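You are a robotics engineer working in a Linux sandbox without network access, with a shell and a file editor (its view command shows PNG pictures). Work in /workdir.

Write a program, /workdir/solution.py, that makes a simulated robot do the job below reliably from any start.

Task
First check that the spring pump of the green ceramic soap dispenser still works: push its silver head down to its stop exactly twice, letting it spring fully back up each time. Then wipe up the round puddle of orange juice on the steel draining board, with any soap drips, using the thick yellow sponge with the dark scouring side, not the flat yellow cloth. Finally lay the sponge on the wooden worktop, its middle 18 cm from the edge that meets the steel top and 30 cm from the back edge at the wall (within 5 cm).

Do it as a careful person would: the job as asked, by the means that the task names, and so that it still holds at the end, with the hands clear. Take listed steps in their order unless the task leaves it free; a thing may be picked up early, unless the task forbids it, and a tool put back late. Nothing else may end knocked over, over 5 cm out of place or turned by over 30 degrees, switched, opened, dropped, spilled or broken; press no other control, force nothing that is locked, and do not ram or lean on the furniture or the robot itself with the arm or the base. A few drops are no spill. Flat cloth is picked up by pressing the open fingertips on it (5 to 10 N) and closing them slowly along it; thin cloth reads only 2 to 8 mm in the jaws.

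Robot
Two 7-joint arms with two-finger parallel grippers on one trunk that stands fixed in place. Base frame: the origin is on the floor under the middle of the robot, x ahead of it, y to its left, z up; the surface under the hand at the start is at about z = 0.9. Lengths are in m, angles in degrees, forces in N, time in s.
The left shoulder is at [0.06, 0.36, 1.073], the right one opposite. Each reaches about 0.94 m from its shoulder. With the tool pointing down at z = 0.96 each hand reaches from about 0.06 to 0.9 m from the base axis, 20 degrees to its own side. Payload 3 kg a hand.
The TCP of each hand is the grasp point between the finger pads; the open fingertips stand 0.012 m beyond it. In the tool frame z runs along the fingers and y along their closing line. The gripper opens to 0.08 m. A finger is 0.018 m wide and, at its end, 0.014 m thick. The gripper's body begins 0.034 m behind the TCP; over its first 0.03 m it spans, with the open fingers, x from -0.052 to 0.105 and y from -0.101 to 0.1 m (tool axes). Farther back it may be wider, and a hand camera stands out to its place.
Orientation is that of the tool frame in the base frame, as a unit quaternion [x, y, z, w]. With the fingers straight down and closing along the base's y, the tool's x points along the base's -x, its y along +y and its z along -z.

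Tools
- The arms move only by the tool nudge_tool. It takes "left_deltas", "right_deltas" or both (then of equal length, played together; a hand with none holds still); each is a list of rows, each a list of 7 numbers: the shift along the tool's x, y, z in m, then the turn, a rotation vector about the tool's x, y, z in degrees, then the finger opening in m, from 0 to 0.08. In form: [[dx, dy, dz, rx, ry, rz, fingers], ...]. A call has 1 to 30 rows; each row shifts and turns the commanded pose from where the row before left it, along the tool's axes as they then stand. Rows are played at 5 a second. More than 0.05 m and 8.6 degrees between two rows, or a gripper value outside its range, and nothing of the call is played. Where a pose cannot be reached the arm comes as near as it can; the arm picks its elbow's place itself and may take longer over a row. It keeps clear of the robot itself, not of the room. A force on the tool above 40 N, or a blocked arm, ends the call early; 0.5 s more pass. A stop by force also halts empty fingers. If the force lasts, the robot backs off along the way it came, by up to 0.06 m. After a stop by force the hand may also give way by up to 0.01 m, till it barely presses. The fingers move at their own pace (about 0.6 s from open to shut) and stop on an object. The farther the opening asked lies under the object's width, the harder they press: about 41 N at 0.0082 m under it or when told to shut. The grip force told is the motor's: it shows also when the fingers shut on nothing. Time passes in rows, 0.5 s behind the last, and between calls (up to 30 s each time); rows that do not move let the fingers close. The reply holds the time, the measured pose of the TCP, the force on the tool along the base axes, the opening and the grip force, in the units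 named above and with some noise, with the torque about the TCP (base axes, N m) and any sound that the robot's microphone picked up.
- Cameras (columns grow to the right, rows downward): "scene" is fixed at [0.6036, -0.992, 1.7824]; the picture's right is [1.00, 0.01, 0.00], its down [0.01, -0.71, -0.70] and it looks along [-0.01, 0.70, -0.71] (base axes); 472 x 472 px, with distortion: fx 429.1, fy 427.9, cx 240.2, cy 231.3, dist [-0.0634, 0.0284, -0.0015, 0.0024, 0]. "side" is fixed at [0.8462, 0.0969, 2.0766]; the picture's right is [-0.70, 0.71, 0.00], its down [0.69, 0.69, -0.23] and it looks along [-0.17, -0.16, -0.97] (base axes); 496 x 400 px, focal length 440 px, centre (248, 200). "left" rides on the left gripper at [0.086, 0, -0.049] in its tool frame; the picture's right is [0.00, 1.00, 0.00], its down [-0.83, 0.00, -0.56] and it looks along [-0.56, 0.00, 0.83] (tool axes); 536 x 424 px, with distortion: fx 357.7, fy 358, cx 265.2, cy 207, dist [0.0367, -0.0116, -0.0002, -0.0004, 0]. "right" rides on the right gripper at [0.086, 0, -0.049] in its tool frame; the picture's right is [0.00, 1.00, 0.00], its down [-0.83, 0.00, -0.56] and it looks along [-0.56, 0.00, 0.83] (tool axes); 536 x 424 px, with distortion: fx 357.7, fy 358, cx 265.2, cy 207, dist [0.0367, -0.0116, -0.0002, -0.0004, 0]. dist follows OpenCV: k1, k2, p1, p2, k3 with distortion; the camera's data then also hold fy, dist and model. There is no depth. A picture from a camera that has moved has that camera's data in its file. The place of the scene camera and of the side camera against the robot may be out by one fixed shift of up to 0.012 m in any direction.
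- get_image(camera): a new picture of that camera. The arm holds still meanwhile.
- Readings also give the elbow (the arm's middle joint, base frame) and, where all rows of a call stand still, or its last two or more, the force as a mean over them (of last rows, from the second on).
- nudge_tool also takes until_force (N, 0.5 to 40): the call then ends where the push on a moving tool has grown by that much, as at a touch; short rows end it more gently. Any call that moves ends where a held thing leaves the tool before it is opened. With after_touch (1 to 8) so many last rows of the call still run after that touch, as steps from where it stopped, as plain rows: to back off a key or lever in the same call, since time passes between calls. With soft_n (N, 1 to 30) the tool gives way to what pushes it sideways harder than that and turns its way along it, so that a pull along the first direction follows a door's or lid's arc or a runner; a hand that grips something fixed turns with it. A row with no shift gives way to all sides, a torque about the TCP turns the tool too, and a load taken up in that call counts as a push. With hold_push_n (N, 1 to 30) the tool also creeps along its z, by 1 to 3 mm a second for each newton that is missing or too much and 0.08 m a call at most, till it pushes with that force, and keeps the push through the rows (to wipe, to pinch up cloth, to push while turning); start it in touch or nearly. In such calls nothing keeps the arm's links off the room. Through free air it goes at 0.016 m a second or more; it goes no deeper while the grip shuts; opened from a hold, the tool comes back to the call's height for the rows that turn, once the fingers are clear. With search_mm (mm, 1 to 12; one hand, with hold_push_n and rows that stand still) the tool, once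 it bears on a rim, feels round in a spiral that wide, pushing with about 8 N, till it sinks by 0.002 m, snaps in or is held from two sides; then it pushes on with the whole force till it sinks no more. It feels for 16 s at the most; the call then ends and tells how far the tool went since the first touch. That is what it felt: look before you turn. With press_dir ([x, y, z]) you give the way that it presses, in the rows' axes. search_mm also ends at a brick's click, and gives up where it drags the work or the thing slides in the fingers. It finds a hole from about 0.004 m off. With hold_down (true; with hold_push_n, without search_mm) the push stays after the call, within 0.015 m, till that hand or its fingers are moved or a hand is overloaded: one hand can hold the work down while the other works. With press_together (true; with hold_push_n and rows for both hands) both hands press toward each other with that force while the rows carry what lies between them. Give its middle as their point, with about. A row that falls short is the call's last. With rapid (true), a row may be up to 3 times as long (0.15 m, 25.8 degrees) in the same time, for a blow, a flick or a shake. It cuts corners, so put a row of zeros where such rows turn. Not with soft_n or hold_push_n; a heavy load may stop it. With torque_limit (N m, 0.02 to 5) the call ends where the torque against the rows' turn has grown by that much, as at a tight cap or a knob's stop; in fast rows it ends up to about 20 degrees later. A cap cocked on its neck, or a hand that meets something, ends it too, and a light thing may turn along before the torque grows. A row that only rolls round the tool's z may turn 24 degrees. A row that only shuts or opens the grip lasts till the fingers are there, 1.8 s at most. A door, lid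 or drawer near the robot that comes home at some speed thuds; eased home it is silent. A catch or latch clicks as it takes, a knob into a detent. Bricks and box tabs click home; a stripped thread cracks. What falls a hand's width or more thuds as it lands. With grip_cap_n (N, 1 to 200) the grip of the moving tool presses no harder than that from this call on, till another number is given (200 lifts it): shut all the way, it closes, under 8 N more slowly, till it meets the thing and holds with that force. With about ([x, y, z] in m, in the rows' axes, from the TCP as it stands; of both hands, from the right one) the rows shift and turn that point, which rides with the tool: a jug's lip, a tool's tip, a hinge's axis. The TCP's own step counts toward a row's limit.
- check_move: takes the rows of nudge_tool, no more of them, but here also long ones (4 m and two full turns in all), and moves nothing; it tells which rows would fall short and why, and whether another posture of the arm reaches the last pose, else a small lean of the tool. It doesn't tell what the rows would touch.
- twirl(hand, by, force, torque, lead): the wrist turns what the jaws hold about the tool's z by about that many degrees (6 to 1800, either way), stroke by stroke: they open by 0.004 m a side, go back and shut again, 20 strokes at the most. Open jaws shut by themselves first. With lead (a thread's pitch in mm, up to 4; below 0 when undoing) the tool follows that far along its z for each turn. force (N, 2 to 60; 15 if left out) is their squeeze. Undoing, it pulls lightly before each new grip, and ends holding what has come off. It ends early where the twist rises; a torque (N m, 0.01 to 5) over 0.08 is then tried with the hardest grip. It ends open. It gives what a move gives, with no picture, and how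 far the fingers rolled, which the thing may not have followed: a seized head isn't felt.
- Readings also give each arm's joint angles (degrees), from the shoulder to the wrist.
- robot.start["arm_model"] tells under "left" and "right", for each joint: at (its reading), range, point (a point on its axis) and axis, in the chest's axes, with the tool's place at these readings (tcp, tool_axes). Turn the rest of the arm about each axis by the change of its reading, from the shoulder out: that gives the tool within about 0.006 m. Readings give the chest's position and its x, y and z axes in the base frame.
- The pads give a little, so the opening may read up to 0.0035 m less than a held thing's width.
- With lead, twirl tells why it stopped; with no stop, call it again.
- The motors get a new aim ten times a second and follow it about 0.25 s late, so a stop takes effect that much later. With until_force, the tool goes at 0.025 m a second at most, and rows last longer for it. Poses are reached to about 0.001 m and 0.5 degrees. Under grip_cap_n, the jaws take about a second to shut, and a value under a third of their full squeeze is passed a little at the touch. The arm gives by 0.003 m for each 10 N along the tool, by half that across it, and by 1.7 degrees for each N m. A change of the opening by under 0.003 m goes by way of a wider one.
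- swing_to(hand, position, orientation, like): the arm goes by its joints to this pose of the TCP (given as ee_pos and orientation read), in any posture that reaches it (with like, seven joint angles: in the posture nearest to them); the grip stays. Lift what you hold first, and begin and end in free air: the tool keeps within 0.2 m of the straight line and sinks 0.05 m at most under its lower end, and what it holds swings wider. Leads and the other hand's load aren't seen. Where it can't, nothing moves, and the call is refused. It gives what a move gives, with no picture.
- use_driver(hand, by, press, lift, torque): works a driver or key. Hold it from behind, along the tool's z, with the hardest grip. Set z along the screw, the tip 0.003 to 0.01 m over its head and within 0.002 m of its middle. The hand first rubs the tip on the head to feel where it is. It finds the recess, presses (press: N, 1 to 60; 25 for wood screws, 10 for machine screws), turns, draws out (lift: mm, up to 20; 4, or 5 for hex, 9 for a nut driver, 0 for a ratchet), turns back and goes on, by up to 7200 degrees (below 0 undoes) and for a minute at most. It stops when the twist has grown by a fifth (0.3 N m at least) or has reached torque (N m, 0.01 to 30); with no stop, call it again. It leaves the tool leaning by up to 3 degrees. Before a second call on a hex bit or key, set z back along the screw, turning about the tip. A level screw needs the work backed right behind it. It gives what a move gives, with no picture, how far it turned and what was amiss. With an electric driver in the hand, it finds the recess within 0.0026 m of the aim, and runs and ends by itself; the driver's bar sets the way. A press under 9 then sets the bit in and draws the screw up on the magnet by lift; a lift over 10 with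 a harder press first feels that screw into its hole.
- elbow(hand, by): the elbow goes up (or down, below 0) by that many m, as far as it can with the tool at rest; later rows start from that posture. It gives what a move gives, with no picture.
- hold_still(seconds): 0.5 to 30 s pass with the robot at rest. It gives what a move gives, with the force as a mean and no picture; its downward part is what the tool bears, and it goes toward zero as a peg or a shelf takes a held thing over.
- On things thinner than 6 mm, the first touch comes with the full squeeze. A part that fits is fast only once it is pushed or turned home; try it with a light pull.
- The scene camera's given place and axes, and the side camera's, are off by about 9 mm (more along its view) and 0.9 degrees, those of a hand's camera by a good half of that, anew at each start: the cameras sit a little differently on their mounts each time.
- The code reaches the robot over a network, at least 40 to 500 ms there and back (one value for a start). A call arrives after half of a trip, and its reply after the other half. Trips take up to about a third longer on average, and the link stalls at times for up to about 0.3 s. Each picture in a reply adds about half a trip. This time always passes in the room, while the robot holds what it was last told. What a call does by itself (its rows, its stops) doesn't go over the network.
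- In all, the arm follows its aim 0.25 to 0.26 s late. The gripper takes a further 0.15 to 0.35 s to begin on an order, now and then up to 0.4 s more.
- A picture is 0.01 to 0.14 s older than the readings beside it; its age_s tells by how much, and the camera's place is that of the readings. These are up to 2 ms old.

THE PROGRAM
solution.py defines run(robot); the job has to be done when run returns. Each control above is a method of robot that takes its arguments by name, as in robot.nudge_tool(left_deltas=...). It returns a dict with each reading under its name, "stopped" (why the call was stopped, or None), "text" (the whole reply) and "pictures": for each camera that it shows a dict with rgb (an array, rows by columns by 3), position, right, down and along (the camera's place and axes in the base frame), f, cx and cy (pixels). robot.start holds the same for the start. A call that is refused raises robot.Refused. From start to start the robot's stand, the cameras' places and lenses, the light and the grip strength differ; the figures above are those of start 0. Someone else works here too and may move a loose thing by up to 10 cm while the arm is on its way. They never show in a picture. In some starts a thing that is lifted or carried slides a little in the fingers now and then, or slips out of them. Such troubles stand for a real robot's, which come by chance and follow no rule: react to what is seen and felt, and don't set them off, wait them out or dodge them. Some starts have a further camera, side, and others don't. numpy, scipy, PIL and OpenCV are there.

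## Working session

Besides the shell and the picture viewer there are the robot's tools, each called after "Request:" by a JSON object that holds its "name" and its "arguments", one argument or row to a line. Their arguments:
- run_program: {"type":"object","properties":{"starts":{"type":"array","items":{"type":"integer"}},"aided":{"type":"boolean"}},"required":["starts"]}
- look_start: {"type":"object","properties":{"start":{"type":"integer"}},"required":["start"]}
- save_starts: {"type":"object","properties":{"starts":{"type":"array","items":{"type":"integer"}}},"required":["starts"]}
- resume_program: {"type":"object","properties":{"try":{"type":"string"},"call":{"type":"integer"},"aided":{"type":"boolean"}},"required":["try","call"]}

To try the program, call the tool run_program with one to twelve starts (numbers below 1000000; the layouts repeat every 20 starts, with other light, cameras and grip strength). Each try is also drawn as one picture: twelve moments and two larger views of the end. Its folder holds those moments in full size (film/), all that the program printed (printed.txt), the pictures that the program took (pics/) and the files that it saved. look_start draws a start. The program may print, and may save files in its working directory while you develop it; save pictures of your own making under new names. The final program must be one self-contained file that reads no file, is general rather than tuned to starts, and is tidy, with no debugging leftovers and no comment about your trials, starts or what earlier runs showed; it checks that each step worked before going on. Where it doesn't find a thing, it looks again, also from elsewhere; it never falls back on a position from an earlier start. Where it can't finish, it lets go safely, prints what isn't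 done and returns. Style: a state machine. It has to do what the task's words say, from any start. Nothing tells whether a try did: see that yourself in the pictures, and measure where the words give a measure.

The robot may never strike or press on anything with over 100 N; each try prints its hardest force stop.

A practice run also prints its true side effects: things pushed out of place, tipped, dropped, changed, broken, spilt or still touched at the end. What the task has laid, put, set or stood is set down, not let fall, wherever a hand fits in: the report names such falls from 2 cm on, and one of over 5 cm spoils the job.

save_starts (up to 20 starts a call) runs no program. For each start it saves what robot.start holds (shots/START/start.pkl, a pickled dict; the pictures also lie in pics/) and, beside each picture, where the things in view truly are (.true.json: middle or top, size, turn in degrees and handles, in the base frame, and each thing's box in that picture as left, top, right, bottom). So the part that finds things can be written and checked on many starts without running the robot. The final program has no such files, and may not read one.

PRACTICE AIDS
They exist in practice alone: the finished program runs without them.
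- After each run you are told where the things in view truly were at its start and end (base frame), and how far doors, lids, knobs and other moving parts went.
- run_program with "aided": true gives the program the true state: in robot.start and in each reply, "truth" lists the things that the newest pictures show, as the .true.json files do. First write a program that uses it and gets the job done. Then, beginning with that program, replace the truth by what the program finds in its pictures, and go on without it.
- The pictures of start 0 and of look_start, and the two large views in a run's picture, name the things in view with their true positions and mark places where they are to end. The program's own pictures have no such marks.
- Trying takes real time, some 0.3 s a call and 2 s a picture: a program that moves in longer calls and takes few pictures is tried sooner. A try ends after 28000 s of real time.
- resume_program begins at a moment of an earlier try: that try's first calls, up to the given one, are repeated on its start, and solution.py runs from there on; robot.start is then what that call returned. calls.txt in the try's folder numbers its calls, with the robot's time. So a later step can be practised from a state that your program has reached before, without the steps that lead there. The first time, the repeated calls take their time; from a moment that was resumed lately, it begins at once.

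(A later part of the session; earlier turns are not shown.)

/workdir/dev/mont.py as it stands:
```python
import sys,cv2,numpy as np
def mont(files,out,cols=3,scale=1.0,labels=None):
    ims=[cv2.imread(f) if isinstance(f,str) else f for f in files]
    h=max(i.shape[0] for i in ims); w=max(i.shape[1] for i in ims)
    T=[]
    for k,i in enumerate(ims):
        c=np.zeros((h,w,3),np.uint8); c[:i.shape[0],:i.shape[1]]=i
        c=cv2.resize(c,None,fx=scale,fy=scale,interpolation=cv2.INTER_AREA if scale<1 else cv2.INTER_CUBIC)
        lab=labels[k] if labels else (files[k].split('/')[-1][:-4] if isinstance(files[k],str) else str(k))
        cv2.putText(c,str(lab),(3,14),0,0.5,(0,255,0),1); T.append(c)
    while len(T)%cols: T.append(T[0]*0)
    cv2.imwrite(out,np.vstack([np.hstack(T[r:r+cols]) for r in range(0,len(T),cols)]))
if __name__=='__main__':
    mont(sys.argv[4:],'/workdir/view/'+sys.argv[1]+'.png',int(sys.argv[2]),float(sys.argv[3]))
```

```bash
cd /workdir/dev; cat p3_move.py
```

```text
# ---------------------------------------------------------------- moving

class Trouble(Exception):
    """A step did not work; the job lets go, looks round and tries again."""


class Arm:
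    """One arm with its gripper and hand camera. A pose is a TCP position and a rotation."""

    def __init__(self, robot, name, readings):
        self.robot, self.name, self.readings = robot, name, readings
        self.side = 1 if name == "left" else -1
        self.shoulder = SHOULDER * (1, self.side, 1)
        self.opening = OPEN
        self.holding = False
        self.calibration = None

    def read(self, what):
        return np.array(self.readings[f"{self.name}_{what}"])

    @property
    def position(self):
        return self.read("ee_pos")

    @property
    def rotation(self):
        return Rotation.from_quat(self.read("orientation"))

    def twist(self, xy, yaw):
        """How far the last joint would stand from the middle of its range."""
        return np.abs(self.side * (bearing(xy - self.shoulder[:2]) - yaw) - 45)

    def spare_reach(self, pose):
        fingers = pose[1].apply(UP)
        span = self.shoulder - pose[0] + WRIST_BACK * fingers
        return ARM_LENGTH - np.hypot(span @ fingers, norm(np.cross(span, fingers), axis=-1) - WRIST_ASIDE)

    def look(self):
        picture = self.robot.get_image(camera=self.name)["pictures"][self.name]
        if self.calibration is None:
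            shift, match = mounting_error(picture)
            self.calibration = (shift if match > 0.5 else np.zeros(3)), neutral_colour(picture)
        inner = self.read("finger_gap") / 2
        finger = np.array([(x, inner + y, z) for x in (-0.013, 0.013)
                           for y, z in ((-0.003, 0.014), (0.018, 0.014), (-0.003, -0.04), (0.04, -0.04))])
        fingers = [self.position + self.rotation.apply(finger * (1, side, 1)) for side in (-1, 1)]
        return View(picture, *self.calibration, fingers)

    def rows(self, way, step):
        position, rotation, rows = self.position, self.rotation, []
        for target, aim in way:
            twist = (rotation.inv() * aim).as_rotvec()
            count = int(max(norm(target - position) / step, np.degrees(norm(twist)) / 8)) + 1
            for i in range(count):
                axes = rotation * Rotation.from_rotvec(twist * i / count)
                shift = axes.inv().apply(target - position) / count
                rows.append([*shift.tolist(), *np.degrees(twist / count).tolist(), self.opening])
            position, rotation = target, aim
        return rows

    def still(self, count):
        return [[0.0] * 6 + [self.opening]] * count

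    def play(self, rows, **options):
        """Play rows; False if they were stopped."""
        for first in range(0, len(rows), 30):
            reply = self.robot.nudge_tool(**{f"{self.name}_deltas": rows[first:first + 30]}, **options)
            self.readings.update(reply)
            if self.holding and self.read("gripper_force") < HOLD_FORCE:
                self.holding = False
                raise Trouble("the sponge is not in the fingers")
            if reply["stopped"]:
                return False
        return True

    def move(self, way, step=0.045, **options):
        if not self.play(self.rows(way, step), **options):
            raise Trouble(f"the {self.name} hand was stopped: {self.readings['stopped']}")

    def go(self, *way, step=0.045, exact=True, **options):
        """Move through some poses and make sure of the last."""
        self.move(way, step, **options)
        if exact and 0.002 < norm(way[-1][0] - self.position) < 0.02:
            self.move(way[-1:], step, **options)
        if norm(way[-1][0] - self.position) > 0.02:
            raise Trouble(f"the {self.name} hand fell short")

    def rise(self):
        """Back out along the fingers, which sweeps no new room, to above all things."""
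        if self.position[2] < ABOVE_ALL - 0.01:
            self.move([backed_off((self.position, self.rotation))], 0.02)

    def travel(self, pose):
        """Go to a pose that is above all things."""
        self.rise()
        if norm(pose[0] - self.position) > 0.008 or (pose[1].inv() * self.rotation).magnitude() > 0.03:
            self.go(pose, exact=False)

    def stand_at(self, place):
        self.travel((np.multiply(place, (1, self.side, 1)), DOWN))

    def set_fingers(self, opening):
        self.opening = opening
        self.play(self.still(5))

    def touch_down(self, lowest, step):
        """Sink till the hand feels something; False if there is nothing down to that height."""
        rows = self.rows([(at(self.position, lowest), self.rotation)], step)
        return not self.play(rows, until_force=TOUCH_FORCE)

    def push(self, depth):
        """Aim a little lower and tell the force that the hand then bears."""
        if not self.play(self.rows([(self.position - depth * UP, self.rotation)], 0.01) + self.still(3)):
            raise Trouble(f"the {self.name} hand pressed too hard")
        return self.read("mean force")[2]

    def take(self):
        self.set_fingers(SQUEEZE)
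        self.holding = True
        self.move([(self.position + CARRY_LIFT * UP, self.rotation)], 0.006)

    def let_go(self):
        """Lower what is held till the counter bears it, then end above all things with open fingers."""
        if self.holding:
            self.touch_down(LOWEST, 0.002)
            self.holding = False
        if self.opening == SQUEEZE:
            self.set_fingers(OPEN)
        self.rise()
        if self.opening != OPEN:
            self.set_fingers(OPEN)


def backed_off(pose, height=ABOVE_ALL):
    """A pose drawn back along its fingers up to a height."""
    position, rotation = pose
    fingers = rotation.apply(UP)
    return position + fingers * (height - position[..., 2:]) / fingers[2], rotation


# ---------------------------------------------------------------- planning

@dataclass(eq=False)
class Grip:
    """The hand's pose against a sponge whose long side has the heading 0."""
    offset: np.ndarray      # from the middle of the sponge's underside
    rotation: Rotation

    @classmethod
    def leaning(cls, direction, angle, height, depth):
        """Fingers that lean toward a direction and point at the sponge's middle, a depth beyond the TCP."""
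        rotation = lean(direction, angle) * DOWN
        return cls(at(-depth * rotation.apply(UP)[:2], height), rotation)

    def pose(self, xy, yaw, lift=0.0):
        return at(xy, SURFACE + lift) + turn(yaw).apply(self.offset), turn(yaw) * self.rotation

    def sponge(self, arm):
        """Where the sponge is while the arm holds it in this grip."""
        yaw = bearing((arm.rotation * self.rotation.inv()).apply([1, 0, 0]))
        return Sponge((arm.position - turn(yaw).apply(self.offset))[:2], yaw)

    def footprints(self, lift):
        """Level points that outline hand and sponge beside the bottle, and at the height of the spout."""
        edges = at(HAND_SECTION[:, None], -np.arange(HAND_BACK, 0.35, 0.002)).reshape(-1, 3)
        points = self.offset + self.rotation.apply(edges) + lift * UP
        low = points[points[:, 2] < BOTTLE_HEIGHT, :2]
        high = points[np.abs(points[:, 2] - SPOUT_HEIGHT) < 0.012, :2]
        return outline(np.vstack([low, Sponge(np.zeros(2), 0).corners()])), outline(high)


# Leaning away from the sponge's front end lets that end pass under the spout.
WIPING_GRIP = Grip.leaning((-1, 0), 23, 0.030, 0.02)


def outline(points):
    """Points on and inside the convex hull of some level points."""
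    hull = points[ConvexHull(points).vertices]
    hull = np.vstack([hull, hull[0]])
    length = np.append(0, np.cumsum(norm(np.diff(hull, axis=0), axis=1)))
    rim = np.column_stack([np.interp(np.linspace(0, length[-1], 60), length, hull[:, i]) for i in (0, 1)])
    return np.vstack([rim, (rim[::4] + rim.mean(0)) / 2, rim.mean(0)])


class Room:
    """Distances from the cells of COUNTER to all that a hand must keep clear of."""

    def __init__(self, top, dispenser):
        things = np.minimum(COUNTER.distance_to(top.clutter) - 0.005, top.from_wall(COUNTER.xy) + 0.012)
        relative, spout = COUNTER.xy - dispenser.xy, heading(dispenser.spout)
        to_axis = norm(relative, axis=-1)
        to_spout = norm(relative - np.clip(relative @ spout, 0, SPOUT_LENGTH)[..., None] * spout, axis=-1)
        self.layers = (np.minimum(things, to_axis - BOTTLE_RADIUS),
                       np.min([things, to_axis - HEAD_RADIUS, to_spout - SPOUT_RADIUS], 0))


class Space:
    """The room as it is for one arm that holds the sponge in one grip at one height."""

    def __init__(self, room, arm, grip, lift=0.0):
        self.arm, self.grip = arm, grip
        self.layers = list(zip(room.layers, grip.footprints(lift)))

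    def clearance(self, xy, yaw):
        """Room to spare with the sponge at each xy; the ends of the arm's range count as walls."""
        gaps = [COUNTER.values(field, xy[..., None, :] + points @ level_axes(yaw)).min(-1)
                for field, points in self.layers]
        pose = self.grip.pose(xy, yaw)
        limits = [self.arm.spare_reach(pose), self.arm.spare_reach(backed_off(pose)),
                  0.004 * (152 - self.arm.twist(xy, yaw))]
        return np.min(gaps + limits, 0)

    def route(self, start, end, supported):
        """Places and yaws from one sponge pose to another, with room to spare and over the counter."""
        clearance = np.stack([self.clearance(PLACES.xy, yaw) for yaw in YAWS], -1)
        cost = 1 + (np.maximum(0.045 - clearance, 0) / 0.01) ** 3 + 10 * ~supported[COUNTER.cells(PLACES.xy)][..., None]
        ends = [(*PLACES.cells(pose.xy), np.argmin(np.abs(YAWS - pose.yaw))) for pose in (start, end)]
        rows, columns, turns = cheapest_path(cost, *ends)
        way = np.column_stack([PLACES.xy[rows, columns], YAWS[turns]])
        first, last = np.append(start.xy, start.yaw), np.append(end.xy, end.yaw)
        way = ndimage.gaussian_filter1d(np.vstack([first, way[1:-1], last]), 1.0, axis=0, mode="nearest")
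        way[0], way[-1] = first, last
        gaps = [self.clearance(point[:2], point[2]) for point in way]
        if min(gaps) < min(gaps[0], gaps[-1], 0.008) - 0.005:
            raise Trouble("there is no free way for the sponge")
        return [Sponge(point[:2], point[2]) for point in way[1:]]

    def lanes(self, patch, yaw):
        """Strokes across a wet patch at one yaw, and how far the sponge's front end gets beyond the patch."""
        axes = level_axes(yaw)
        local = COUNTER.xy[patch] @ axes.T
        (rear, right), (front, left) = local.min(0), local.max(0)
        across = np.linspace(right - SPONGE_WIDTH / 2 - 0.008, left + 0.015, 16)
        first = min(rear - 0.018 + SPONGE_LENGTH / 2, front - 0.025 - SPONGE_LENGTH / 2)
        ahead = np.arange(first, front + 0.018 - SPONGE_LENGTH / 2, 0.001)
        places = np.stack(np.meshgrid(ahead, across, indexing="ij"), -1) @ axes
        free = int(np.cumprod(self.clearance(places, yaw).min(1) > 0.006).sum())
        if free == 0:
            return [], -np.inf
        lanes = np.linspace(0, free - 1, 2 + free // 60).astype(int)
        way = [places[lane, end] for lane in lanes for end in (0, -1, 0)] + [places[0, 0]]
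        return way, ahead[free - 1] + SPONGE_LENGTH / 2 - front


def cheapest_path(cost, start, end):
    """Indices of the cheapest chain of neighbouring cells through an array of costs."""
    index = np.arange(cost.size).reshape(cost.shape)
    tails, heads, weights = [], [], []
    for move in product((-1, 0, 1), repeat=cost.ndim):
        if move > (0,) * cost.ndim:
            tail = tuple(slice(max(-m, 0), n - max(m, 0)) for m, n in zip(move, cost.shape))
            head = tuple(slice(max(m, 0), n - max(-m, 0)) for m, n in zip(move, cost.shape))
            tails.append(index[tail].ravel())
            heads.append(index[head].ravel())
            weights.append(norm(move) * (cost[tail] + cost[head]).ravel())
    graph = sparse.csr_matrix((np.concatenate(weights), (np.concatenate(tails), np.concatenate(heads))),
                              (cost.size, cost.size))
    _, toward_end = dijkstra(graph, directed=False, indices=index[end], return_predecessors=True)
    chain = [index[start]]
    while chain[-1] != index[end]:
        chain.append(toward_end[chain[-1]])
    return np.unravel_index(chain, cost.shape)
```

```bash
cd /workdir/dev; cat p4_job.py; cat tail.py; cat ld.py
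```

```text
# ---------------------------------------------------------------- the job

class State(Enum):
    SURVEY = auto()
    AIM = auto()
    FEEL = auto()
    PUSH = auto()
    APPROACH = auto()
    GRASP = auto()
    HAND_OVER = auto()
    WIPE = auto()
    INSPECT = auto()
    LAY = auto()
    VERIFY = auto()
    RECOVER = auto()
    DONE = auto()


class Job:
    """Each state is the method of its name, which checks its own work and names the next state."""

    def __init__(self, robot):
        self.robot = robot
        readings = dict(robot.start)
        self.arms = self.left, self.right = Arm(robot, "left", readings), Arm(robot, "right", readings)
        self.arm = self.grip = self.yaw = None      # the arm at work and its hold on the sponge
        self.top = self.dispenser = self.sponge = self.puddle = self.room = self.supported = None
        self.views, self.wet = [], []
        self.head, self.strokes = None, 0
        self.pumped = self.wiped = self.laid = False

    def run(self):
        state, visits = State.SURVEY, Counter()
        while state is not State.DONE and visits[state] < MAX_VISITS:
            visits[state] += 1
            try:
                state = getattr(self, state.name.lower())()
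            except (Trouble, self.robot.Refused) as error:
                print(f"{state.name}: {error}")
                state = State.RECOVER
        self.finish()

    def finish(self):
        try:
            self.recover()
            for arm in self.arms:
                arm.stand_at(PARK)
        except (Trouble, self.robot.Refused) as error:
            print(f"The hands could not be parked: {error}")
        steps = {f"testing the pump ({self.strokes} of {STROKES} strokes made)": self.pumped,
                 "wiping the draining board": self.wiped, "laying the sponge on the worktop": self.laid}
        undone = [step for step, done in steps.items() if not done]
        print("Not done: " + "; ".join(undone) if undone else "Done.")

    def recover(self):
        """Set down whatever is held and get the hands up and open."""
        for arm in self.arms:
            arm.let_go()
        return State.SURVEY

    def use(self, arm):
        self.arm = arm
        (self.right if arm is self.left else self.left).stand_at(PARK)

    # Finding things

    def survey(self):
        """Look with both hands, from further places if need be, till all that is needed next is found."""
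        for lookout in LOOKOUTS:
            for arm in sorted(self.arms, key=lambda arm: arm.position[2]):
                arm.stand_at(lookout)
            self.views = [arm.look() for arm in self.arms]
            missing = self.read_views()
            if not missing:
                return State.APPROACH if self.pumped else State.AIM
        raise Trouble("cannot see the " + " or the ".join(missing))

    def read_views(self):
        top, bottle = find_worktop(self.views[1]), find_bottle(self.views)
        self.sponge = find_sponge(self.views[0]) or find_sponge(self.views[1])
        if top and self.puddle is None:
            self.puddle = find_puddle(self.views, top)
            if self.puddle is not None:
                self.wet.insert(0, self.puddle)
        needed = {"worktop": top, "dispenser": bottle}
        if self.pumped:
            needed.update(sponge=self.sponge, puddle=self.puddle)
        missing = [name for name, thing in needed.items() if thing is None]
        if not missing:
            self.top = top
            if self.sponge:
                top.clutter &= ~self.sponge.hides(self.views[1])
            if self.dispenser is None or norm(bottle - self.dispenser.xy) > 0.012:
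                self.dispenser = Dispenser(bottle, find_spout(self.views, bottle))
        return missing

    # The pump

    def head_pose(self, above):
        return at(self.dispenser.xy, SURFACE + HEAD_HEIGHT + FINGERTIP_REACH + above), DOWN

    def aim(self):
        """Hold the shut fingers over the head and measure the dispenser from there."""
        self.use(min(self.arms, key=lambda arm: norm(self.dispenser.xy - arm.shoulder[:2])))
        self.arm.opening = 0.0
        self.arm.travel(backed_off(self.head_pose(0)))
        view = self.arm.look()
        bottle = find_bottle([view], self.dispenser.xy)
        if bottle is None or norm(bottle - self.dispenser.xy) > 0.015:
            raise Trouble("the dispenser is not where it was seen")
        self.dispenser = Dispenser(bottle, find_spout(self.views + [view], bottle))
        return State.FEEL

    def feel(self):
        """Touch the head too lightly to move it: it has to be there, and fully up after a stroke."""
        self.arm.go(self.head_pose(0.008), step=0.01)
        if not self.arm.touch_down(self.head_pose(-0.008)[0][2], 0.0008):
            raise Trouble("the pump head is not under the fingers")
        if self.head is None:
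            self.head = self.arm.position[2]
        if self.arm.position[2] < self.head - 0.003:
            return State.FEEL
        if self.strokes < STROKES:
            return State.PUSH
        self.pumped = True
        self.arm.let_go()
        return State.SURVEY if self.sponge is None or self.puddle is None else State.APPROACH

    def push(self):
        """One stroke: down in small steps till the head gives no more, then up and off it."""
        bottle = find_bottle([self.arm.look()], self.dispenser.xy)
        if bottle is None or norm(bottle - self.arm.position[:2]) > 0.008:
            raise Trouble("the dispenser is not where it was seen")
        for _ in range(10):
            before = self.arm.position[2]
            if self.arm.push(0.004) > STOP_FORCE and before - self.arm.position[2] < 0.002:
                break
        else:
            raise Trouble("the pump's stop was not felt")
        if self.head - self.arm.position[2] < 0.006:
            raise Trouble("the pump head does not give")
        self.strokes += 1
        if not any((patch & self.dispenser.drips()).sum() > 0.8 * patch.sum() for patch in self.wet):
            self.wet.append(self.dispenser.drips())
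        self.arm.move([self.head_pose(0.02)], 0.005)
        return State.FEEL

    # Taking the sponge

    def choose_grip(self):
        """The right hand's wiping grip if there is room for it, else any grip that fetches the sponge."""
        options = []
        for arm, yaw in product(self.arms, (wrap(self.sponge.yaw), wrap(self.sponge.yaw + 180))):
            off_wall = level_axes(yaw) @ -self.top.to_wall
            grips = [(Grip.leaning(off_wall, 0, 0.031, 0), 0.002), (Grip.leaning(off_wall, 20, 0.035, 0.007), 0.0)]
            if arm is self.right:
                grips.append((WIPING_GRIP, 0.02))
            for grip, bonus in grips:
                clearance = Space(self.room, arm, grip).clearance(self.sponge.xy, yaw)
                if clearance > 0:
                    score = min(clearance, 0.025) + bonus - 2e-5 * arm.twist(self.sponge.xy, yaw)
                    options.append((score, arm, yaw, grip))
        if not options:
            raise Trouble("there is no room to grip the sponge")
        return max(options, key=lambda option: option[0])[1:]

    def approach(self):
        """Choose hand and grip, and measure the sponge from above."""
        self.room = Room(self.top, self.dispenser)
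        arm, self.yaw, self.grip = self.choose_grip()
        self.use(arm)
        arm.travel(backed_off(self.grip.pose(self.sponge.xy, self.yaw)))
        expected, self.sponge = self.sponge, find_sponge(arm.look(), self.sponge)
        if self.sponge is None:
            raise Trouble("the sponge is not where it was seen")
        if not self.sponge.lies_like(expected, 0.025):
            return State.APPROACH
        self.yaw += wrap(self.sponge.yaw - self.yaw, 180)
        return State.GRASP

    def grasp(self):
        """Look once more from close by, feel the way in, squeeze and lift a little."""
        arm, pose = self.arm, self.grip.pose(self.sponge.xy, self.yaw)
        arm.go(backed_off(pose), backed_off(pose, pose[0][2] + 0.055), step=0.025)
        seen = find_sponge(arm.look(), self.sponge)
        if seen is None or not seen.lies_like(self.sponge, 0.018):
            raise Trouble("the sponge is not where it was seen")
        arm.go(pose, step=0.005, until_force=6)
        arm.take()
        known = self.top.wood | self.puddle | COUNTER.spanned_by(self.sponge.corners())
        self.supported = convex(known if self.supported is None else known | self.supported)
        if self.wiped:
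            return State.LAY if arm is self.right else State.HAND_OVER
        return State.WIPE if self.grip is WIPING_GRIP else State.HAND_OVER

    def space(self, lift=0.0):
        return Space(self.room, self.arm, self.grip, lift)

    def route(self, end):
        return self.space(CARRY_LIFT).route(self.grip.sponge(self.arm), end, self.supported)

    def carry(self, route):
        """Carry the sponge just over the counter, so that it cannot fall far."""
        self.arm.go(*(self.grip.pose(place.xy, place.yaw, CARRY_LIFT) for place in route), step=0.025)

    def hand_over(self):
        """Set the sponge on a dry, flat spot where the right hand can take it for wiping."""
        seam = self.top.from_seam(COUNTER.xy)
        uneven = ~self.supported | (-RIM_WIDTH < seam) & (seam < 0) | (self.top.from_wall(COUNTER.xy) < FROM_WALL)
        ground = np.minimum(COUNTER.distance_to(np.any([self.puddle, *self.wet], 0)) - SPONGE_LENGTH / 2,
                            COUNTER.distance_to(uneven) - SPONGE_WIDTH / 4)[COUNTER.cells(PLACES.xy)]
        giver, taker = self.space(), Space(self.room, self.right, WIPING_GRIP)
        spare = np.stack([
            np.min([ground, giver.clearance(PLACES.xy, yaw),
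                    np.maximum(taker.clearance(PLACES.xy, yaw), taker.clearance(PLACES.xy, wrap(yaw + 180)))], 0)
            for yaw in YAWS], -1)
        if spare.max() < 0.01:
            raise Trouble("there is no free spot for the sponge")
        detour = norm(PLACES.xy - COUNTER.xy[self.puddle].mean(0), axis=-1)[..., None]
        score = np.minimum(spare, 0.03) - 0.06 * detour - 3e-5 * np.abs(YAWS)
        row, column, yaw = np.unravel_index(np.argmax(score), score.shape)
        self.carry(self.route(Sponge(PLACES.xy[row, column], YAWS[yaw])))
        self.arm.let_go()
        return State.SURVEY

    # Wiping

    def wipe(self):
        """Wipe the next wet patch to and fro under a steady, light push."""
        if not self.wet:
            return State.INSPECT
        arm, space = self.arm, self.space(-0.005)
        now = self.grip.sponge(arm).yaw
        plans = {yaw: space.lanes(self.wet[0], yaw) for yaw in range(-165, 166, 5)}
        yaw = max(plans, key=lambda yaw: plans[yaw][1] - 1e-4 * abs(yaw - now))
        way, beyond = plans[yaw]
        if beyond < -0.012:
            raise Trouble("a wet patch is out of the sponge's reach")
        self.carry(self.route(Sponge(way[0], yaw)))
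        if not arm.touch_down(LOWEST, 0.002):
            raise Trouble("the sponge does not reach the steel")
        for xy in way[1:]:
            position, rotation = self.grip.pose(xy, yaw)
            rows = arm.still(3) + arm.rows([(at(position, arm.position[2]), rotation)], 0.01) + arm.still(2)
            done = arm.play(rows, hold_push_n=WIPE_FORCE, press_dir=rotation.inv().apply(-UP).tolist())
            if not done or arm.read("mean force")[2] < WIPE_FORCE / 3:
                raise Trouble("the sponge did not stay on the steel")
        self.wet.pop(0)
        arm.move([self.grip.pose(way[-1], yaw, CARRY_LIFT)], 0.008)
        return State.WIPE

    def inspect(self):
        """Take the sponge aside and let the free hand look for juice that is left."""
        route, middle = self.route(self.resting_place()), COUNTER.xy[self.puddle].mean(0)
        near = [place for place in route if norm(place.xy - middle) < 0.27]
        self.carry(route[:len(near) + 1])
        juice = COUNTER.distance_to(self.puddle) < 0.04
        for lookout in LOOKOUTS[::2]:
            self.left.stand_at(lookout)
            juice = opened(juice & juice_cells(self.left.look(), self.top), 1)
            if not juice.any():
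                break
        self.left.stand_at(PARK)
        if juice.any():
            self.wet.append(juice)
            return State.WIPE
        self.wiped = True
        return State.LAY

    # Laying the sponge down

    def resting_place(self):
        """The pose close to the goal that leaves the hand most room."""
        grid, space = Grid.around(self.top.goal, 0.024, 0.004), self.space()
        miss = norm(grid.xy - self.top.goal, axis=-1)
        clearance = {yaw: np.where(miss < 0.025, space.clearance(grid.xy, yaw), -1) for yaw in YAWS}
        score = {yaw: np.minimum(clearance[yaw], 0.025) - 0.4 * miss - 1e-5 * abs(yaw) for yaw in YAWS}
        yaw = max(YAWS, key=lambda yaw: score[yaw].max())
        if clearance[yaw].max() < -0.005:
            raise Trouble("the sponge's place on the worktop is not free")
        return Sponge(grid.best(score[yaw]), yaw)

    def lay(self):
        self.sponge = self.resting_place()
        self.carry(self.route(self.sponge))
        self.arm.let_go()
        return State.VERIFY

    def verify(self):
        """Measure from above where the sponge lies."""
        sponge = find_sponge(self.arm.look(), self.sponge)
        if sponge is None or norm(sponge.xy - self.top.goal) > 0.034:
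            raise Trouble("the sponge does not lie at its place")
        self.laid = True
        print(f"The sponge lies {self.top.from_seam(sponge.xy):.3f} m from the steel "
              f"and {self.top.from_wall(sponge.xy):.3f} m from the wall.")
        return State.DONE


def run(robot):
    Job(robot).run()


# ---- dev logging
import pickle as _pk, time as _tm
class _Log:
    def __init__(s, robot):
        s._r = robot; s.start = robot.start; s.Refused = robot.Refused; s.f = open('log.txt', 'w'); s.n = 0; s.last = robot.start; s.T = {}
    def w(s, *a): print(*a, file=s.f, flush=True)
    def tr(s, r):
        t = r.get('truth') or []
        if isinstance(t, dict): t = t['things']
        for x in t:
            if x['name'] in ('scouring sponge', 'soap dispenser', 'soap pump', 'tumbler'):
                v = (x['centre'], x.get('now'), x.get('top_z'))
                if s.T.get(x['name']) != v: s.w('      truth', x['name'], v, x.get('corners', ''))
                s.T[x['name']] = v
    def nudge_tool(s, **k):
        r = s._r.nudge_tool(**k); s.last = r
        h = 'left' if 'left_deltas' in k else 'right'
        s.w('  t%.1f' % r['t'], h[0], len(k[h + '_deltas']), [q for q in k if 'deltas' not in q and q != 'press_dir'] or '', r[h + '_ee_pos'], 'F', r.get(h + '_mean force', r[h + '_force']), 'g', r[h + '_finger_gap'], r[h + '_gripper_force'], 'J', [round(j) for j in r[h + '_joint angles']], r['stopped'] or '')
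        s.tr(r)
        return r
    def get_image(s, camera):
        r = s._r.get_image(camera=camera); s.n += 1
        _pk.dump({'pic': r['pictures'][camera], 'cam': camera, 'truth': r.get('truth'), 'read': {k: v for k, v in s.last.items() if k != 'pictures'}}, open('v%02d.pkl' % s.n, 'wb'))
        cv2.imwrite('v%02d.png' % s.n, r['pictures'][camera]['rgb'][:, :, ::-1])
        s.w('  look', camera, s.n); s.tr(r)
        return r
    def __getattr__(s, n): return getattr(s._r, n)
def run(robot):
    np.set_printoptions(precision=4, suppress=True)
    L = _Log(robot); job = Job(L)
    def hook(name):
        f = getattr(job, name)
        def g():
            L.w(name.upper()); t = _tm.process_time()
            try: return f()
            except Exception as e: L.w('  !!', repr(e)); raise
            finally: L.w('  = cpu %.1f' % (_tm.process_time() - t), job.dispenser if name in ('survey', 'aim') else '', job.sponge if name in ('survey', 'approach', 'lay') else '', job.top.goal if name == 'survey' and job.top else '')
        setattr(job, name, g)
    for st in State:
        if st is not State.DONE: hook(st.name.lower())
    if '_experiment' in globals(): _experiment(job, L)
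    job.run()
import sys,glob,time,pickle; sys.path.insert(0,'/workdir/dev')
exec(open('/workdir/dev/final.py').read())
from mont import mont
np.set_printoptions(precision=1,suppress=True,linewidth=200)
def fingers(read,h):
    p=np.array(read[h+'_ee_pos']);R=Rotation.from_quat(read[h+'_orientation']);g=read[h+'_finger_gap']/2
    c=np.array([[x,g+y,z] for x in(-0.013,0.013) for y,z in((-0.003,0.014),(0.018,0.014),(-0.003,-0.04),(0.04,-0.04))])
    return [p+R.apply(c*[1,s,1]) for s in(-1,1)]
def sets():
  for d in sorted(glob.glob('/workdir/runs/005_start*')):
    X={n:pickle.load(open(f'{d}/{n}.pkl','rb')) for n in 'sl sr top hov sp1 sp2 pud'.split()}
    cal={'left':(*mounting_error(X['sl']['pic']),neutral_colour(X['sl']['pic'])),'right':(*mounting_error(X['sr']['pic']),neutral_colour(X['sr']['pic']))}
    V={}
    for n in X:
        h='right' if n in('sr','top','hov') else 'left'
        V[n]=View(X[n]['pic'],cal[h][0],cal[h][2],fingers(X[n]['read'],h))
    T={t['name']:t for t in X['sl']['truth']}; sp=np.array(T['scouring sponge']['centre'][:2]); o=sp-[0.857,0.203]; ax=o+[0.595,0.02]
    yield d[-2:],V,sp,o,ax
def runviews(d):
    cal={}
    for f in sorted(glob.glob(d+'/v*.pkl')):
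        X=pickle.load(open(f,'rb')); h=X['cam']
        if h not in ('left','right'): continue
        if h not in cal: cal[h]=(mounting_error(X['pic'])[0],neutral_colour(X['pic']))
        T=X['truth'] or []
        yield f[-7:-4],h,View(X['pic'],*cal[h],fingers(X['read'],h)),{t['name']:t for t in T}
```

```bash
cd /workdir; ls runs; ls runs/007_start16; ls runs/007_start1021; cat runs/007_start16/log.txt | head -150
```

```text
002_start0
003_start0
004_start0
005_start1
005_start10
005_start2
005_start3
005_start4
005_start5
005_start6
005_start7
005_start8
005_start9
006_start11
006_start12
006_start13
006_start14
007_start1021
007_start15
007_start16
007_start17
007_start18
007_start19
007_start2342
007_start50763
calls.txt
film
film.png
log.txt
pics
printed.txt
solution.py
v01.pkl
v01.png
v02.pkl
v02.png
v03.pkl
v03.png
v04.pkl
v04.png
v05.pkl
v05.png
v06.pkl
v06.png
v07.pkl
v07.png
v08.pkl
v08.png
v09.pkl
v09.png
v10.pkl
v10.png
v11.pkl
v11.png
v12.pkl
v12.png
v13.pkl
v13.png
v14.pkl
v14.png
v15.pkl
v15.png
v16.pkl
v16.png
v17.pkl
v17.png
calls.txt
film
film.png
log.txt
pics
printed.txt
solution.py
v01.pkl
v01.png
v02.pkl
v02.png
v03.pkl
v03.png
v04.pkl
v04.png
v05.pkl
v05.png
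v06.pkl
v06.png
v07.pkl
v07.png
v08.pkl
v08.png
v09.pkl
v09.png
v10.pkl
v10.png
v11.pkl
v11.png
v12.pkl
v12.png
v13.pkl
v13.png
v14.pkl
v14.png
v15.pkl
v15.png
v16.pkl
v16.png
v17.pkl
v17.png
v18.pkl
v18.png
v19.pkl
v19.png
v20.pkl
v20.png
v21.pkl
v21.png
v22.pkl
v22.png
v23.pkl
v23.png
v24.pkl
v24.png
v25.pkl
v25.png
v26.pkl
v26.png
SURVEY
  t1.4 r 4  [0.3599, -0.1796, 1.3298] F [0.1, 0.6, -0.5] g 0.0801 0.1 J [12, -34, 12, 112, 6, 101, 23] 
      truth soap pump ([0.53, -0.03, 1.053], -0.0, None) 
      truth scouring sponge ([0.807, 0.153, 0.924], None, 0.945) [[0.838, 0.111, 0.905], [0.836, 0.196, 0.933], [0.775, 0.194, 0.914], [0.778, 0.109, 0.933]]
      truth soap dispenser ([0.545, -0.03, 0.96], None, None) 
  t2.8 l 4  [0.36, 0.1799, 1.33] F [0.9, -0.1, -1.2] g 0.0798 0.0 J [20, -33, 7, 112, 4, 101, 26] 
  look left 1
  look right 2
  = cpu 0.7 Dispenser(xy=array([ 0.543, -0.03 ]), spout=np.float64(184.0)) Sponge(xy=array([0.8135, 0.15  ]), yaw=90.0) [ 0.59 -0.33]
AIM
  t6.0 l 7  [0.319, 0.4611, 1.3514] F [-0.2, 0.4, 0.4] g 0.0798 0.1 J [15, -46, -17, 114, -13, 110, -2] 
  t8.2 r 8  [0.5427, -0.0303, 1.1164] F [-0.2, -0.8, 0.1] g 0.0 27.7 J [13, 5, 22, 106, -2, 70, 36] 
      truth tumbler ([0.47, -0.41, 0.946], None, None) 
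  look right 3
  = cpu 0.1 Dispenser(xy=array([ 0.544, -0.031]), spout=np.float64(182.0))  
FEEL
  t9.7 r 4  [0.5443, -0.0314, 1.0809] F [-0.5, 0.8, 0.2] g 0.0 27.6 J [13, 6, 22, 110, -3, 64, 36] 
  t12.3 r 19 ['until_force'] [0.5449, -0.0308, 1.0743] F [-0.4, -1.2, 0.3] g 0.0 27.4 J [13, 7, 22, 110, -3, 64, 36] stopped in row 10 (right hand): the force on the tool changed by as much as was asked; the commanded pose now lies on the row's line, as far along as the tool got
  = cpu 0.0   
PUSH
  look right 4
  t13.9 r 4  [0.5447, -0.0306, 1.0731] F [0.61, 1.55, 4.33] g 0.0 28.1 J [13, 7, 22, 110, -3, 63, 36] 
      truth soap pump ([0.53, -0.03, 1.051], 0.0014, None) 
  t15.3 r 4  [0.5447, -0.0307, 1.0701] F [0.86, 1.29, 5.68] g 0.0 27.7 J [13, 7, 22, 111, -3, 63, 36] 
      truth soap pump ([0.53, -0.03, 1.049], 0.0042, None) 
  t16.6 r 4  [0.5447, -0.0306, 1.0662] F [-1.37, -0.85, 7.65] g 0.0 27.7 J [13, 7, 22, 111, -3, 62, 36] 
      truth soap pump ([0.53, -0.03, 1.045], 0.008, None) 
  t18.0 r 4  [0.5449, -0.0305, 1.0635] F [0.01, 0.84, 9.07] g 0.0 28.4 J [13, 7, 22, 111, -3, 62, 36] 
      truth soap pump ([0.53, -0.03, 1.042], 0.0106, None) 
  t19.4 r 4  [0.5448, -0.0306, 1.0606] F [-1.0, 0.44, 10.62] g 0.0 27.9 J [13, 7, 22, 112, -3, 61, 36] 
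      truth soap pump ([0.53, -0.03, 1.039], 0.0137, None) 
  t20.8 r 4  [0.5449, -0.0304, 1.058] F [-1.92, -0.29, 13.73] g 0.0 28.4 J [13, 8, 22, 112, -3, 61, 36] 
      truth soap pump ([0.53, -0.03, 1.037], 0.016, None) 
  t22.1 r 4  [0.545, -0.0304, 1.0579] F [-3.4, -1.67, 22.06] g 0.0 28.2 J [13, 7, 22, 112, -3, 61, 36] 
  t24.3 r 8  [0.5442, -0.0317, 1.0827] F [0.6, -1.0, 0.5] g 0.0 27.7 J [13, 6, 22, 109, -3, 65, 36] 
      truth soap pump ([0.53, -0.03, 1.053], -0.0, None) 
  = cpu 0.1   
FEEL
  t25.1 r 1  [0.5444, -0.0317, 1.0815] F [0.7, 1.2, 0.1] g 0.0 27.3 J [13, 7, 22, 109, -3, 65, 36] 
  t27.9 r 20 ['until_force'] [0.5446, -0.031, 1.0743] F [-0.3, 0.0, 0.5] g 0.0 27.9 J [13, 7, 22, 110, -3, 64, 36] stopped in row 11 (right hand): the force on the tool changed by as much as was asked; the commanded pose now lies on the row's line, as far along as the tool got
  = cpu 0.0   
PUSH
  look right 5
  t29.5 r 4  [0.5445, -0.0308, 1.0729] F [1.31, -1.02, 4.55] g 0.0 27.6 J [13, 7, 22, 110, -3, 64, 36] 
      truth soap pump ([0.53, -0.03, 1.051], 0.0013, None) 
  t30.9 r 4  [0.5445, -0.0307, 1.0699] F [1.37, -1.62, 6.02] g 0.0 27.8 J [13, 7, 22, 110, -3, 63, 36] 
      truth soap pump ([0.53, -0.03, 1.048], 0.0045, None) 
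  t32.2 r 4  [0.5444, -0.0308, 1.0662] F [0.62, -1.09, 7.71] g 0.0 27.4 J [13, 7, 22, 111, -3, 63, 36] 
      truth soap pump ([0.53, -0.03, 1.045], 0.0081, None) 
  t33.6 r 4  [0.5445, -0.0307, 1.0629] F [0.92, -1.4, 9.52] g 0.0 28.3 J [14, 7, 22, 111, -3, 62, 36] 
      truth soap pump ([0.53, -0.03, 1.042], 0.0112, None) 
  t35.0 r 4  [0.5444, -0.0308, 1.0598] F [0.24, -1.75, 11.07] g 0.0 27.8 J [14, 8, 22, 111, -3, 62, 36] 
      truth soap pump ([0.53, -0.03, 1.038], 0.0145, None) 
  t36.4 r 4  [0.5444, -0.0309, 1.058] F [-0.76, -2.59, 13.95] g 0.0 27.9 J [14, 8, 22, 111, -3, 61, 37] 
      truth soap pump ([0.53, -0.03, 1.037], 0.016, None) 
  t37.8 r 4  [0.5445, -0.0308, 1.058] F [-2.48, -3.92, 21.68] g 0.0 27.9 J [14, 8, 22, 112, -3, 61, 37] 
  t39.9 r 8  [0.5438, -0.0318, 1.082] F [1.5, -0.2, 0.7] g 0.0 27.9 J [13, 6, 22, 109, -3, 65, 36] 
      truth soap pump ([0.53, -0.03, 1.053], -0.0, None) 
  = cpu 0.1   
FEEL
  t40.7 r 1  [0.5444, -0.0303, 1.0817] F [0.6, -0.2, 0.5] g 0.0 28.1 J [14, 7, 22, 109, -3, 65, 36] 
  t43.9 r 20 ['until_force'] [0.5444, -0.0302, 1.0742] F [0.2, -0.3, 1.1] g 0.0 27.4 J [14, 7, 22, 110, -3, 64, 36] stopped in row 13 (right hand): the force on the tool changed by as much as was asked; the commanded pose now lies on the row's line, as far along as the tool got
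  t45.1 r 3  [0.5441, -0.0306, 1.1145] F [0.2, -0.3, 0.3] g 0.0 27.3 J [14, 6, 22, 106, -2, 70, 36] 
  t47.3 r 5  [0.5441, -0.0308, 1.1147] F [-0.02, 0.01, 0.09] g 0.0795 0.1 J [13, 5, 22, 106, -2, 69, 36] 
  = cpu 0.0   
APPROACH
  t50.3 r 12  [0.3199, -0.4589, 1.351] F [0.2, -0.5, 0.3] g 0.0795 0.1 J [1, -44, -11, 114, -8, 109, -10] 
  t53.5 l 13  [0.7438, 0.15, 1.1145] F [0.1, 0.7, -0.3] g 0.0798 0.0 J [36, 19, -20, 93, 1, 49, -73] 
  look left 6
  = cpu 0.4  Sponge(xy=array([0.8093, 0.1502]), yaw=91.0230301618576) 
GRASP
  t55.9 l 7  [0.788, 0.1495, 0.9914] F [0.8, 0.2, 1.3] g 0.0798 0.0 J [31, 34, -17, 90, 4, 38, -73] 
  look left 7
  t59.3 l 12 ['until_force'] [0.8072, 0.1492, 0.9334] F [0.1, -0.3, 0.7] g 0.0798 0.1 J [28, 41, -15, 86, 5, 35, -74] 
  t62.2 l 5  [0.8072, 0.1492, 0.9338] F [-0.23, -0.17, 1.84] g 0.0283 13.3 J [28, 41, -15, 86, 5, 35, -74] 
      truth scouring sponge ([0.811, 0.153, 0.923], None, 0.948) [[0.843, 0.112, 0.905], [0.841, 0.196, 0.904], [0.78, 0.194, 0.934], [0.782, 0.111, 0.942]]
  t63.5 l 4  [0.8075, 0.1502, 0.9514] F [0.8, 0.0, 0.0] g 0.028 12.8 J [28, 40, -15, 86, 5, 37, -74] 
      truth scouring sponge ([0.812, 0.154, 0.938], None, 0.965) [[0.844, 0.114, 0.918], [0.841, 0.198, 0.918], [0.777, 0.191, 0.924], [0.785, 0.111, 0.957]]
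  = cpu 0.4   
HAND_OVER
  t71.6 l 30  [0.3704, 0.0063, 0.9534] F [0.0, 0.5, -1.0] g 0.028 13.0 J [61, 1, -7, 136, -23, 54, 38] 
      truth scouring sponge ([0.37, 0.013, 0.94], None, 0.966) [[0.421, 0.018, 0.92], [0.348, 0.06, 0.92], [0.32, 0.003, 0.926], [0.392, -0.033, 0.959]]
  t74.8 l 13  [0.3536, -0.2009, 0.9533] F [-0.5, -0.3, 0.3] g 0.028 12.8 J [72, 28, -6, 95, -14, 69, 42] 
      truth scouring sponge ([0.353, -0.195, 0.941], None, 0.967) [[0.404, -0.188, 0.92], [0.33, -0.148, 0.92], [0.304, -0.206, 0.927], [0.374, -0.241, 0.95]]
  t77.9 l 18 ['until_force'] [0.3537, -0.2019, 0.9339] F [0.0, 0.2, 1.2] g 0.0282 13.5 J [72, 30, -6, 96, -14, 67, 43] stopped in row 13 (left hand): the force on the tool changed by as much as was asked; the commanded pose now lies on the row's line, as far along as the tool got
      truth scouring sponge ([0.353, -0.196, 0.923], None, 0.948) [[0.405, -0.189, 0.904], [0.331, -0.148, 0.903], [0.302, -0.202, 0.934], [0.375, -0.243, 0.941]]
  t80.1 l 5  [0.3536, -0.2018, 0.934] F [-0.24, 0.05, 0.14] g 0.0802 0.0 J [72, 30, -6, 96, -14, 67, 43] 
      truth scouring sponge ([0.352, -0.197, 0.921], None, 0.942) [[0.404, -0.192, 0.902], [0.331, -0.149, 0.912], [0.3, -0.202, 0.93], [0.374, -0.244, 0.912]]
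  t82.7 l 10  [0.3202, -0.2581, 1.114] F [-0.1, -0.4, -0.4] g 0.0802 0.1 J [74, 32, -3, 66, -13, 96, 41] 
  = cpu 1.5   
SURVEY
  t85.5 l 11  [0.3586, 0.1801, 1.3302] F [0.9, -0.6, 0.1] g 0.0802 0.1 J [60, -35, -18, 112, -10, 102, 43] 
  t87.5 r 7  [0.3589, -0.1779, 1.3302] F [0.4, 0.0, -0.2] g 0.0795 0.1 J [5, -34, 16, 111, 9, 102, 21] 
  look left 8
  look right 9
  = cpu 0.5 Dispenser(xy=array([ 0.544, -0.031]), spout=np.float64(182.0)) Sponge(xy=array([0.697, 0.357]), yaw=30) [ 0.59 -0.33]
APPROACH
  t90.2 r 7  [0.3212, -0.462, 1.3491] F [0.5, 0.2, -0.2] g 0.0795 0.0 J [1, -43, -11, 114, -8, 108, -10] 
  t92.8 l 10  [0.6959, 0.3569, 1.1164] F [-0.4, -1.4, 1.4] g 0.0802 0.1 J [42, 21, -50, 92, 16, 75, 20] 
  look left 10
  = cpu 0.3  Sponge(xy=array([0.7241, 0.3687]), yaw=97.94347190856934) 
APPROACH
  t96.8 l 15  [0.7242, 0.3682, 1.1142] F [0.7, -1.4, 0.7] g 0.0802 0.0 J [25, 22, -32, 85, 12, 76, -90] 
  look left 11
  !! Trouble('the sponge is not where it was seen')
  = cpu 0.4  None 
RECOVER
  = cpu 0.0   
SURVEY
  t100.1 l 11  [0.3601, 0.1774, 1.3277] F [-0.5, -0.1, 0.4] g 0.0802 0.0 J [36, -32, -3, 112, -2, 100, 34] 
  t102.1 r 7  [0.3592, -0.1792, 1.3291] F [0.3, -0.7, 0.0] g 0.0795 0.1 J [5, -34, 17, 111, 9, 102, 21] 
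  look left 12
  look right 13
  t105.0 l 3  [0.4701, 0.2012, 1.3609] F [-0.8, 0.5, 0.0] g 0.0802 0.1 J [33, -16, -10, 92, -3, 103, 24] 
  t106.2 r 3  [0.4696, -0.1994, 1.3601] F [-0.6, 0.2, 0.5] g 0.0795 0.0 J [2, -16, 16, 92, 4, 104, 18] 
  look left 14
  look right 15
  = cpu 1.2 Dispenser(xy=array([ 0.544, -0.031]), spout=np.float64(182.0)) Sponge(xy=array([0.704, 0.357]), yaw=30) [ 0.594 -0.334]
APPROACH
  t108.8 r 7  [0.322, -0.4608, 1.3477] F [-0.7, 1.1, 0.7] g 0.0795 0.0 J [-4, -43, -9, 115, -6, 108, -12] 
  t111.3 l 9  [0.7036, 0.3575, 1.1129] F [0.7, 0.5, -0.8] g 0.0802 0.0 J [22, 17, -25, 92, 7, 73, 26] 
  look left 16
  = cpu 0.4  Sponge(xy=array([0.725, 0.392]), yaw=100) 
APPROACH
  t115.3 l 14  [0.7246, 0.3926, 1.1159] F [-0.3, 0.8, -0.3] g 0.0802 0.1 J [7, 20, -12, 85, 4, 76, -85] 
  look left 17
  !! Trouble('the sponge is not where it was seen')
  = cpu 0.3  None 
RECOVER
  = cpu 0.0   
SURVEY
  t116.8 l 11  [0.6813, 0.3668, 1.1413] F [0.0, 0.1, -0.6] g 0.0802 0.2 J [10, 11, -12, 95, 3, 74, -73] stopped in row 3 (left hand): the force on the tool passed its limit at 40 N (the readings are from after the stop); the commanded pose is now the measured one
  !! Trouble('the left hand was stopped: stopped in row 3 (left hand): the force on the tool passed its limit at 40 N (the readings are from after the stop); the commanded pose is now the measured one')
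  = cpu 0.0 Dispenser(xy=array([ 0.544, -0.031]), spout=np.float64(182.0)) None [ 0.594 -0.334]
RECOVER
  = cpu 0.0   
SURVEY
  t117.8 l 10  [0.6749, 0.3655, 1.1435] F [5.6, 2.4, -1.7] g 0.0802 0.1 J [10, 10, -12, 95, 4, 76, -74] stopped in row 2 (left hand): the force on the tool passed its limit at 40 N (the readings are from after the stop); the commanded pose is now the measured one
  !! Trouble('the left hand was stopped: stopped in row 2 (left hand): the force on the tool passed its limit at 40 N (the readings are from after the stop); the commanded pose is now the measured one')
  = cpu 0.0 Dispenser(xy=array([ 0.544, -0.031]), spout=np.float64(182.0)) None [ 0.594 -0.334]
RECOVER
  = cpu 0.0   
SURVEY
  t118.7 l 10  [0.6711, 0.3651, 1.1448] F [5.1, 2.4, -3.0] g 0.0802 0.0 J [10, 10, -12, 94, 5, 77, -76] stopped in row 2 (left hand): the force on the tool passed its limit at 41 N (the readings are from after the stop); the commanded pose is now the measured one
  !! Trouble('the left hand was stopped: stopped in row 2 (left hand): the force on the tool passed its limit at 41 N (the readings are from after the stop); the commanded pose is now the measured one')
  = cpu 0.0 Dispenser(xy=array([ 0.544, -0.031]), spout=np.float64(182.0)) None [ 0.594 -0.334]
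RECOVER
  = cpu 0.0   
SURVEY
  t119.5 l 10  [0.6673, 0.3651, 1.1458] F [6.3, 1.7, -3.7] g 0.0802 0.1 J [9, 10, -12, 94, 6, 79, -77] stopped in row 2 (left hand): the force on the tool passed its limit at 42 N (the readings are from after the stop); the commanded pose is now the measured one
```

View /workdir/start0/pics/000_scene.png

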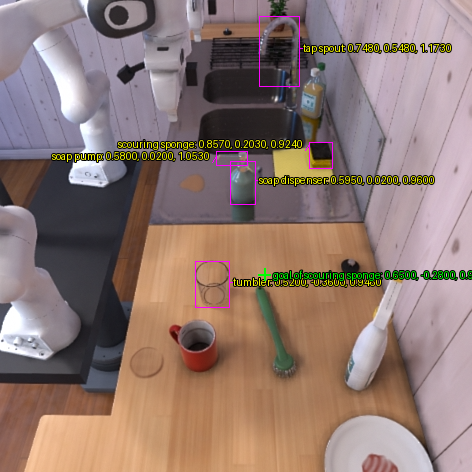

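View /workdir/start0/pics/000_side.png

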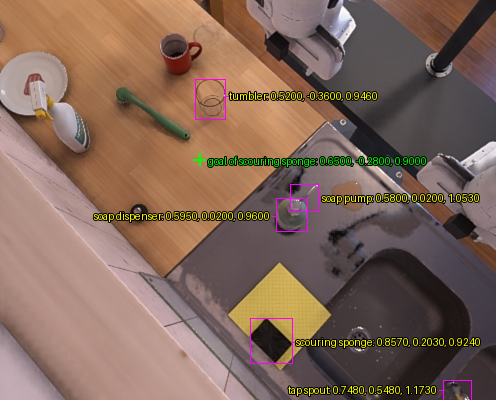

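```bash
cd /workdir; python3 dev/mont.py a 2 1.0 runs/007_start16/v08.png runs/007_start16/v09.png runs/007_start16/v14.png runs/007_start16/v15.png; grep -n "SURVEY\|Sponge(\|!!\|HAND_OVER" runs/007_start1021/log.txt | cut -c1-220; for s in 15 17 18 19 2342 50763 1021; do echo $s; grep -A3 "^HAND_OVER" runs/007_start$s/log.txt | grep " l " | cut -c1-60; done
```

```text
1:SURVEY
10:  = cpu 0.8 Dispenser(xy=array([ 0.549, -0.031]), spout=np.float64(182.0)) Sponge(xy=array([0.817 , 0.1538]), yaw=92.81555676460266) [ 0.602 -0.33 ]
71:  = cpu 0.4  Sponge(xy=array([0.8069, 0.1502]), yaw=91.21887516975403) 
81:HAND_OVER
92:SURVEY
97:  = cpu 0.5 Dispenser(xy=array([ 0.546, -0.029]), spout=np.float64(184.0)) Sponge(xy=array([0.69 , 0.357]), yaw=30) [ 0.602 -0.334]
102:  = cpu 0.4  Sponge(xy=array([0.724 , 0.3691]), yaw=99.6197280883789) 
106:  !! Trouble('the sponge is not where it was seen')
110:SURVEY
115:  = cpu 0.5 Dispenser(xy=array([ 0.546, -0.029]), spout=np.float64(184.0)) Sponge(xy=array([0.697, 0.357]), yaw=90) [ 0.602 -0.334]
120:  !! Trouble('the sponge is not where it was seen')
124:SURVEY
129:  = cpu 0.5 Dispenser(xy=array([ 0.546, -0.029]), spout=np.float64(184.0)) Sponge(xy=array([0.697, 0.35 ]), yaw=100) [ 0.602 -0.334]
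134:  !! Trouble('the sponge is not where it was seen')
138:SURVEY
143:  = cpu 0.5 Dispenser(xy=array([ 0.546, -0.029]), spout=np.float64(184.0)) Sponge(xy=array([0.697, 0.357]), yaw=90) [ 0.6039 -0.3309]
148:  !! Trouble('the sponge is not where it was seen')
152:SURVEY
157:  = cpu 0.7 Dispenser(xy=array([ 0.546, -0.029]), spout=np.float64(184.0)) Sponge(xy=array([ 0.3769, -0.1957]), yaw=149.9314193725586) [ 0.602 -0.334]
162:  = cpu 0.3  Sponge(xy=array([ 0.3693, -0.1949]), yaw=150.6422462463379) 
233:  = cpu 0.5  Sponge(xy=array([ 0.602, -0.314]), yaw=np.int64(-90)) 
15
  t88.9 l 30  [0.3869, 0.0723, 0.9559] F [0.0, -0.1, 0.6] g 
  t93.2 l 16  [0.3531, -0.1534, 0.9556] F [0.2, -0.2, 0.4] g
17
  t75.0 l 30  [0.3769, 0.0554, 0.9534] F [0.6, 0.3, 0.1] g 0
  t78.5 l 14  [0.3869, -0.1512, 0.952] F [0.8, 0.5, 0.1] g 0
18
  t78.6 l 30  [0.3877, 0.0226, 0.9537] F [-0.4, 0.3, 0.4] g 
  t82.3 l 15  [0.3535, -0.2018, 0.9531] F [-0.9, 0.0, 0.1] g
19
  t77.6 l 30  [0.3729, 0.053, 0.9542] F [0.1, -0.5, 0.5] g 0
  t81.0 l 13  [0.3885, -0.1548, 0.9541] F [0.3, 0.3, 1.0] g 
2342
  t75.8 l 30  [0.3837, 0.0618, 0.953] F [0.0, -0.7, -0.5] g 
  t77.8 l 7  [0.374, -0.0259, 0.9537] F [-0.5, 1.0, -0.7] g 
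50763
  t90.1 l 30  [0.421, 0.0506, 0.9527] F [-0.3, -0.3, -1.4] g
  t92.2 l 6  [0.404, -0.0291, 0.9528] F [0.0, 0.1, 0.4] g 0.
1021
  t84.7 l 30  [0.3735, 0.0043, 0.9531] F [0.4, 0.5, 0.1] g 0
  t88.8 l 13  [0.3724, -0.2026, 0.9526] F [0.2, 0.1, -0.9] g
```

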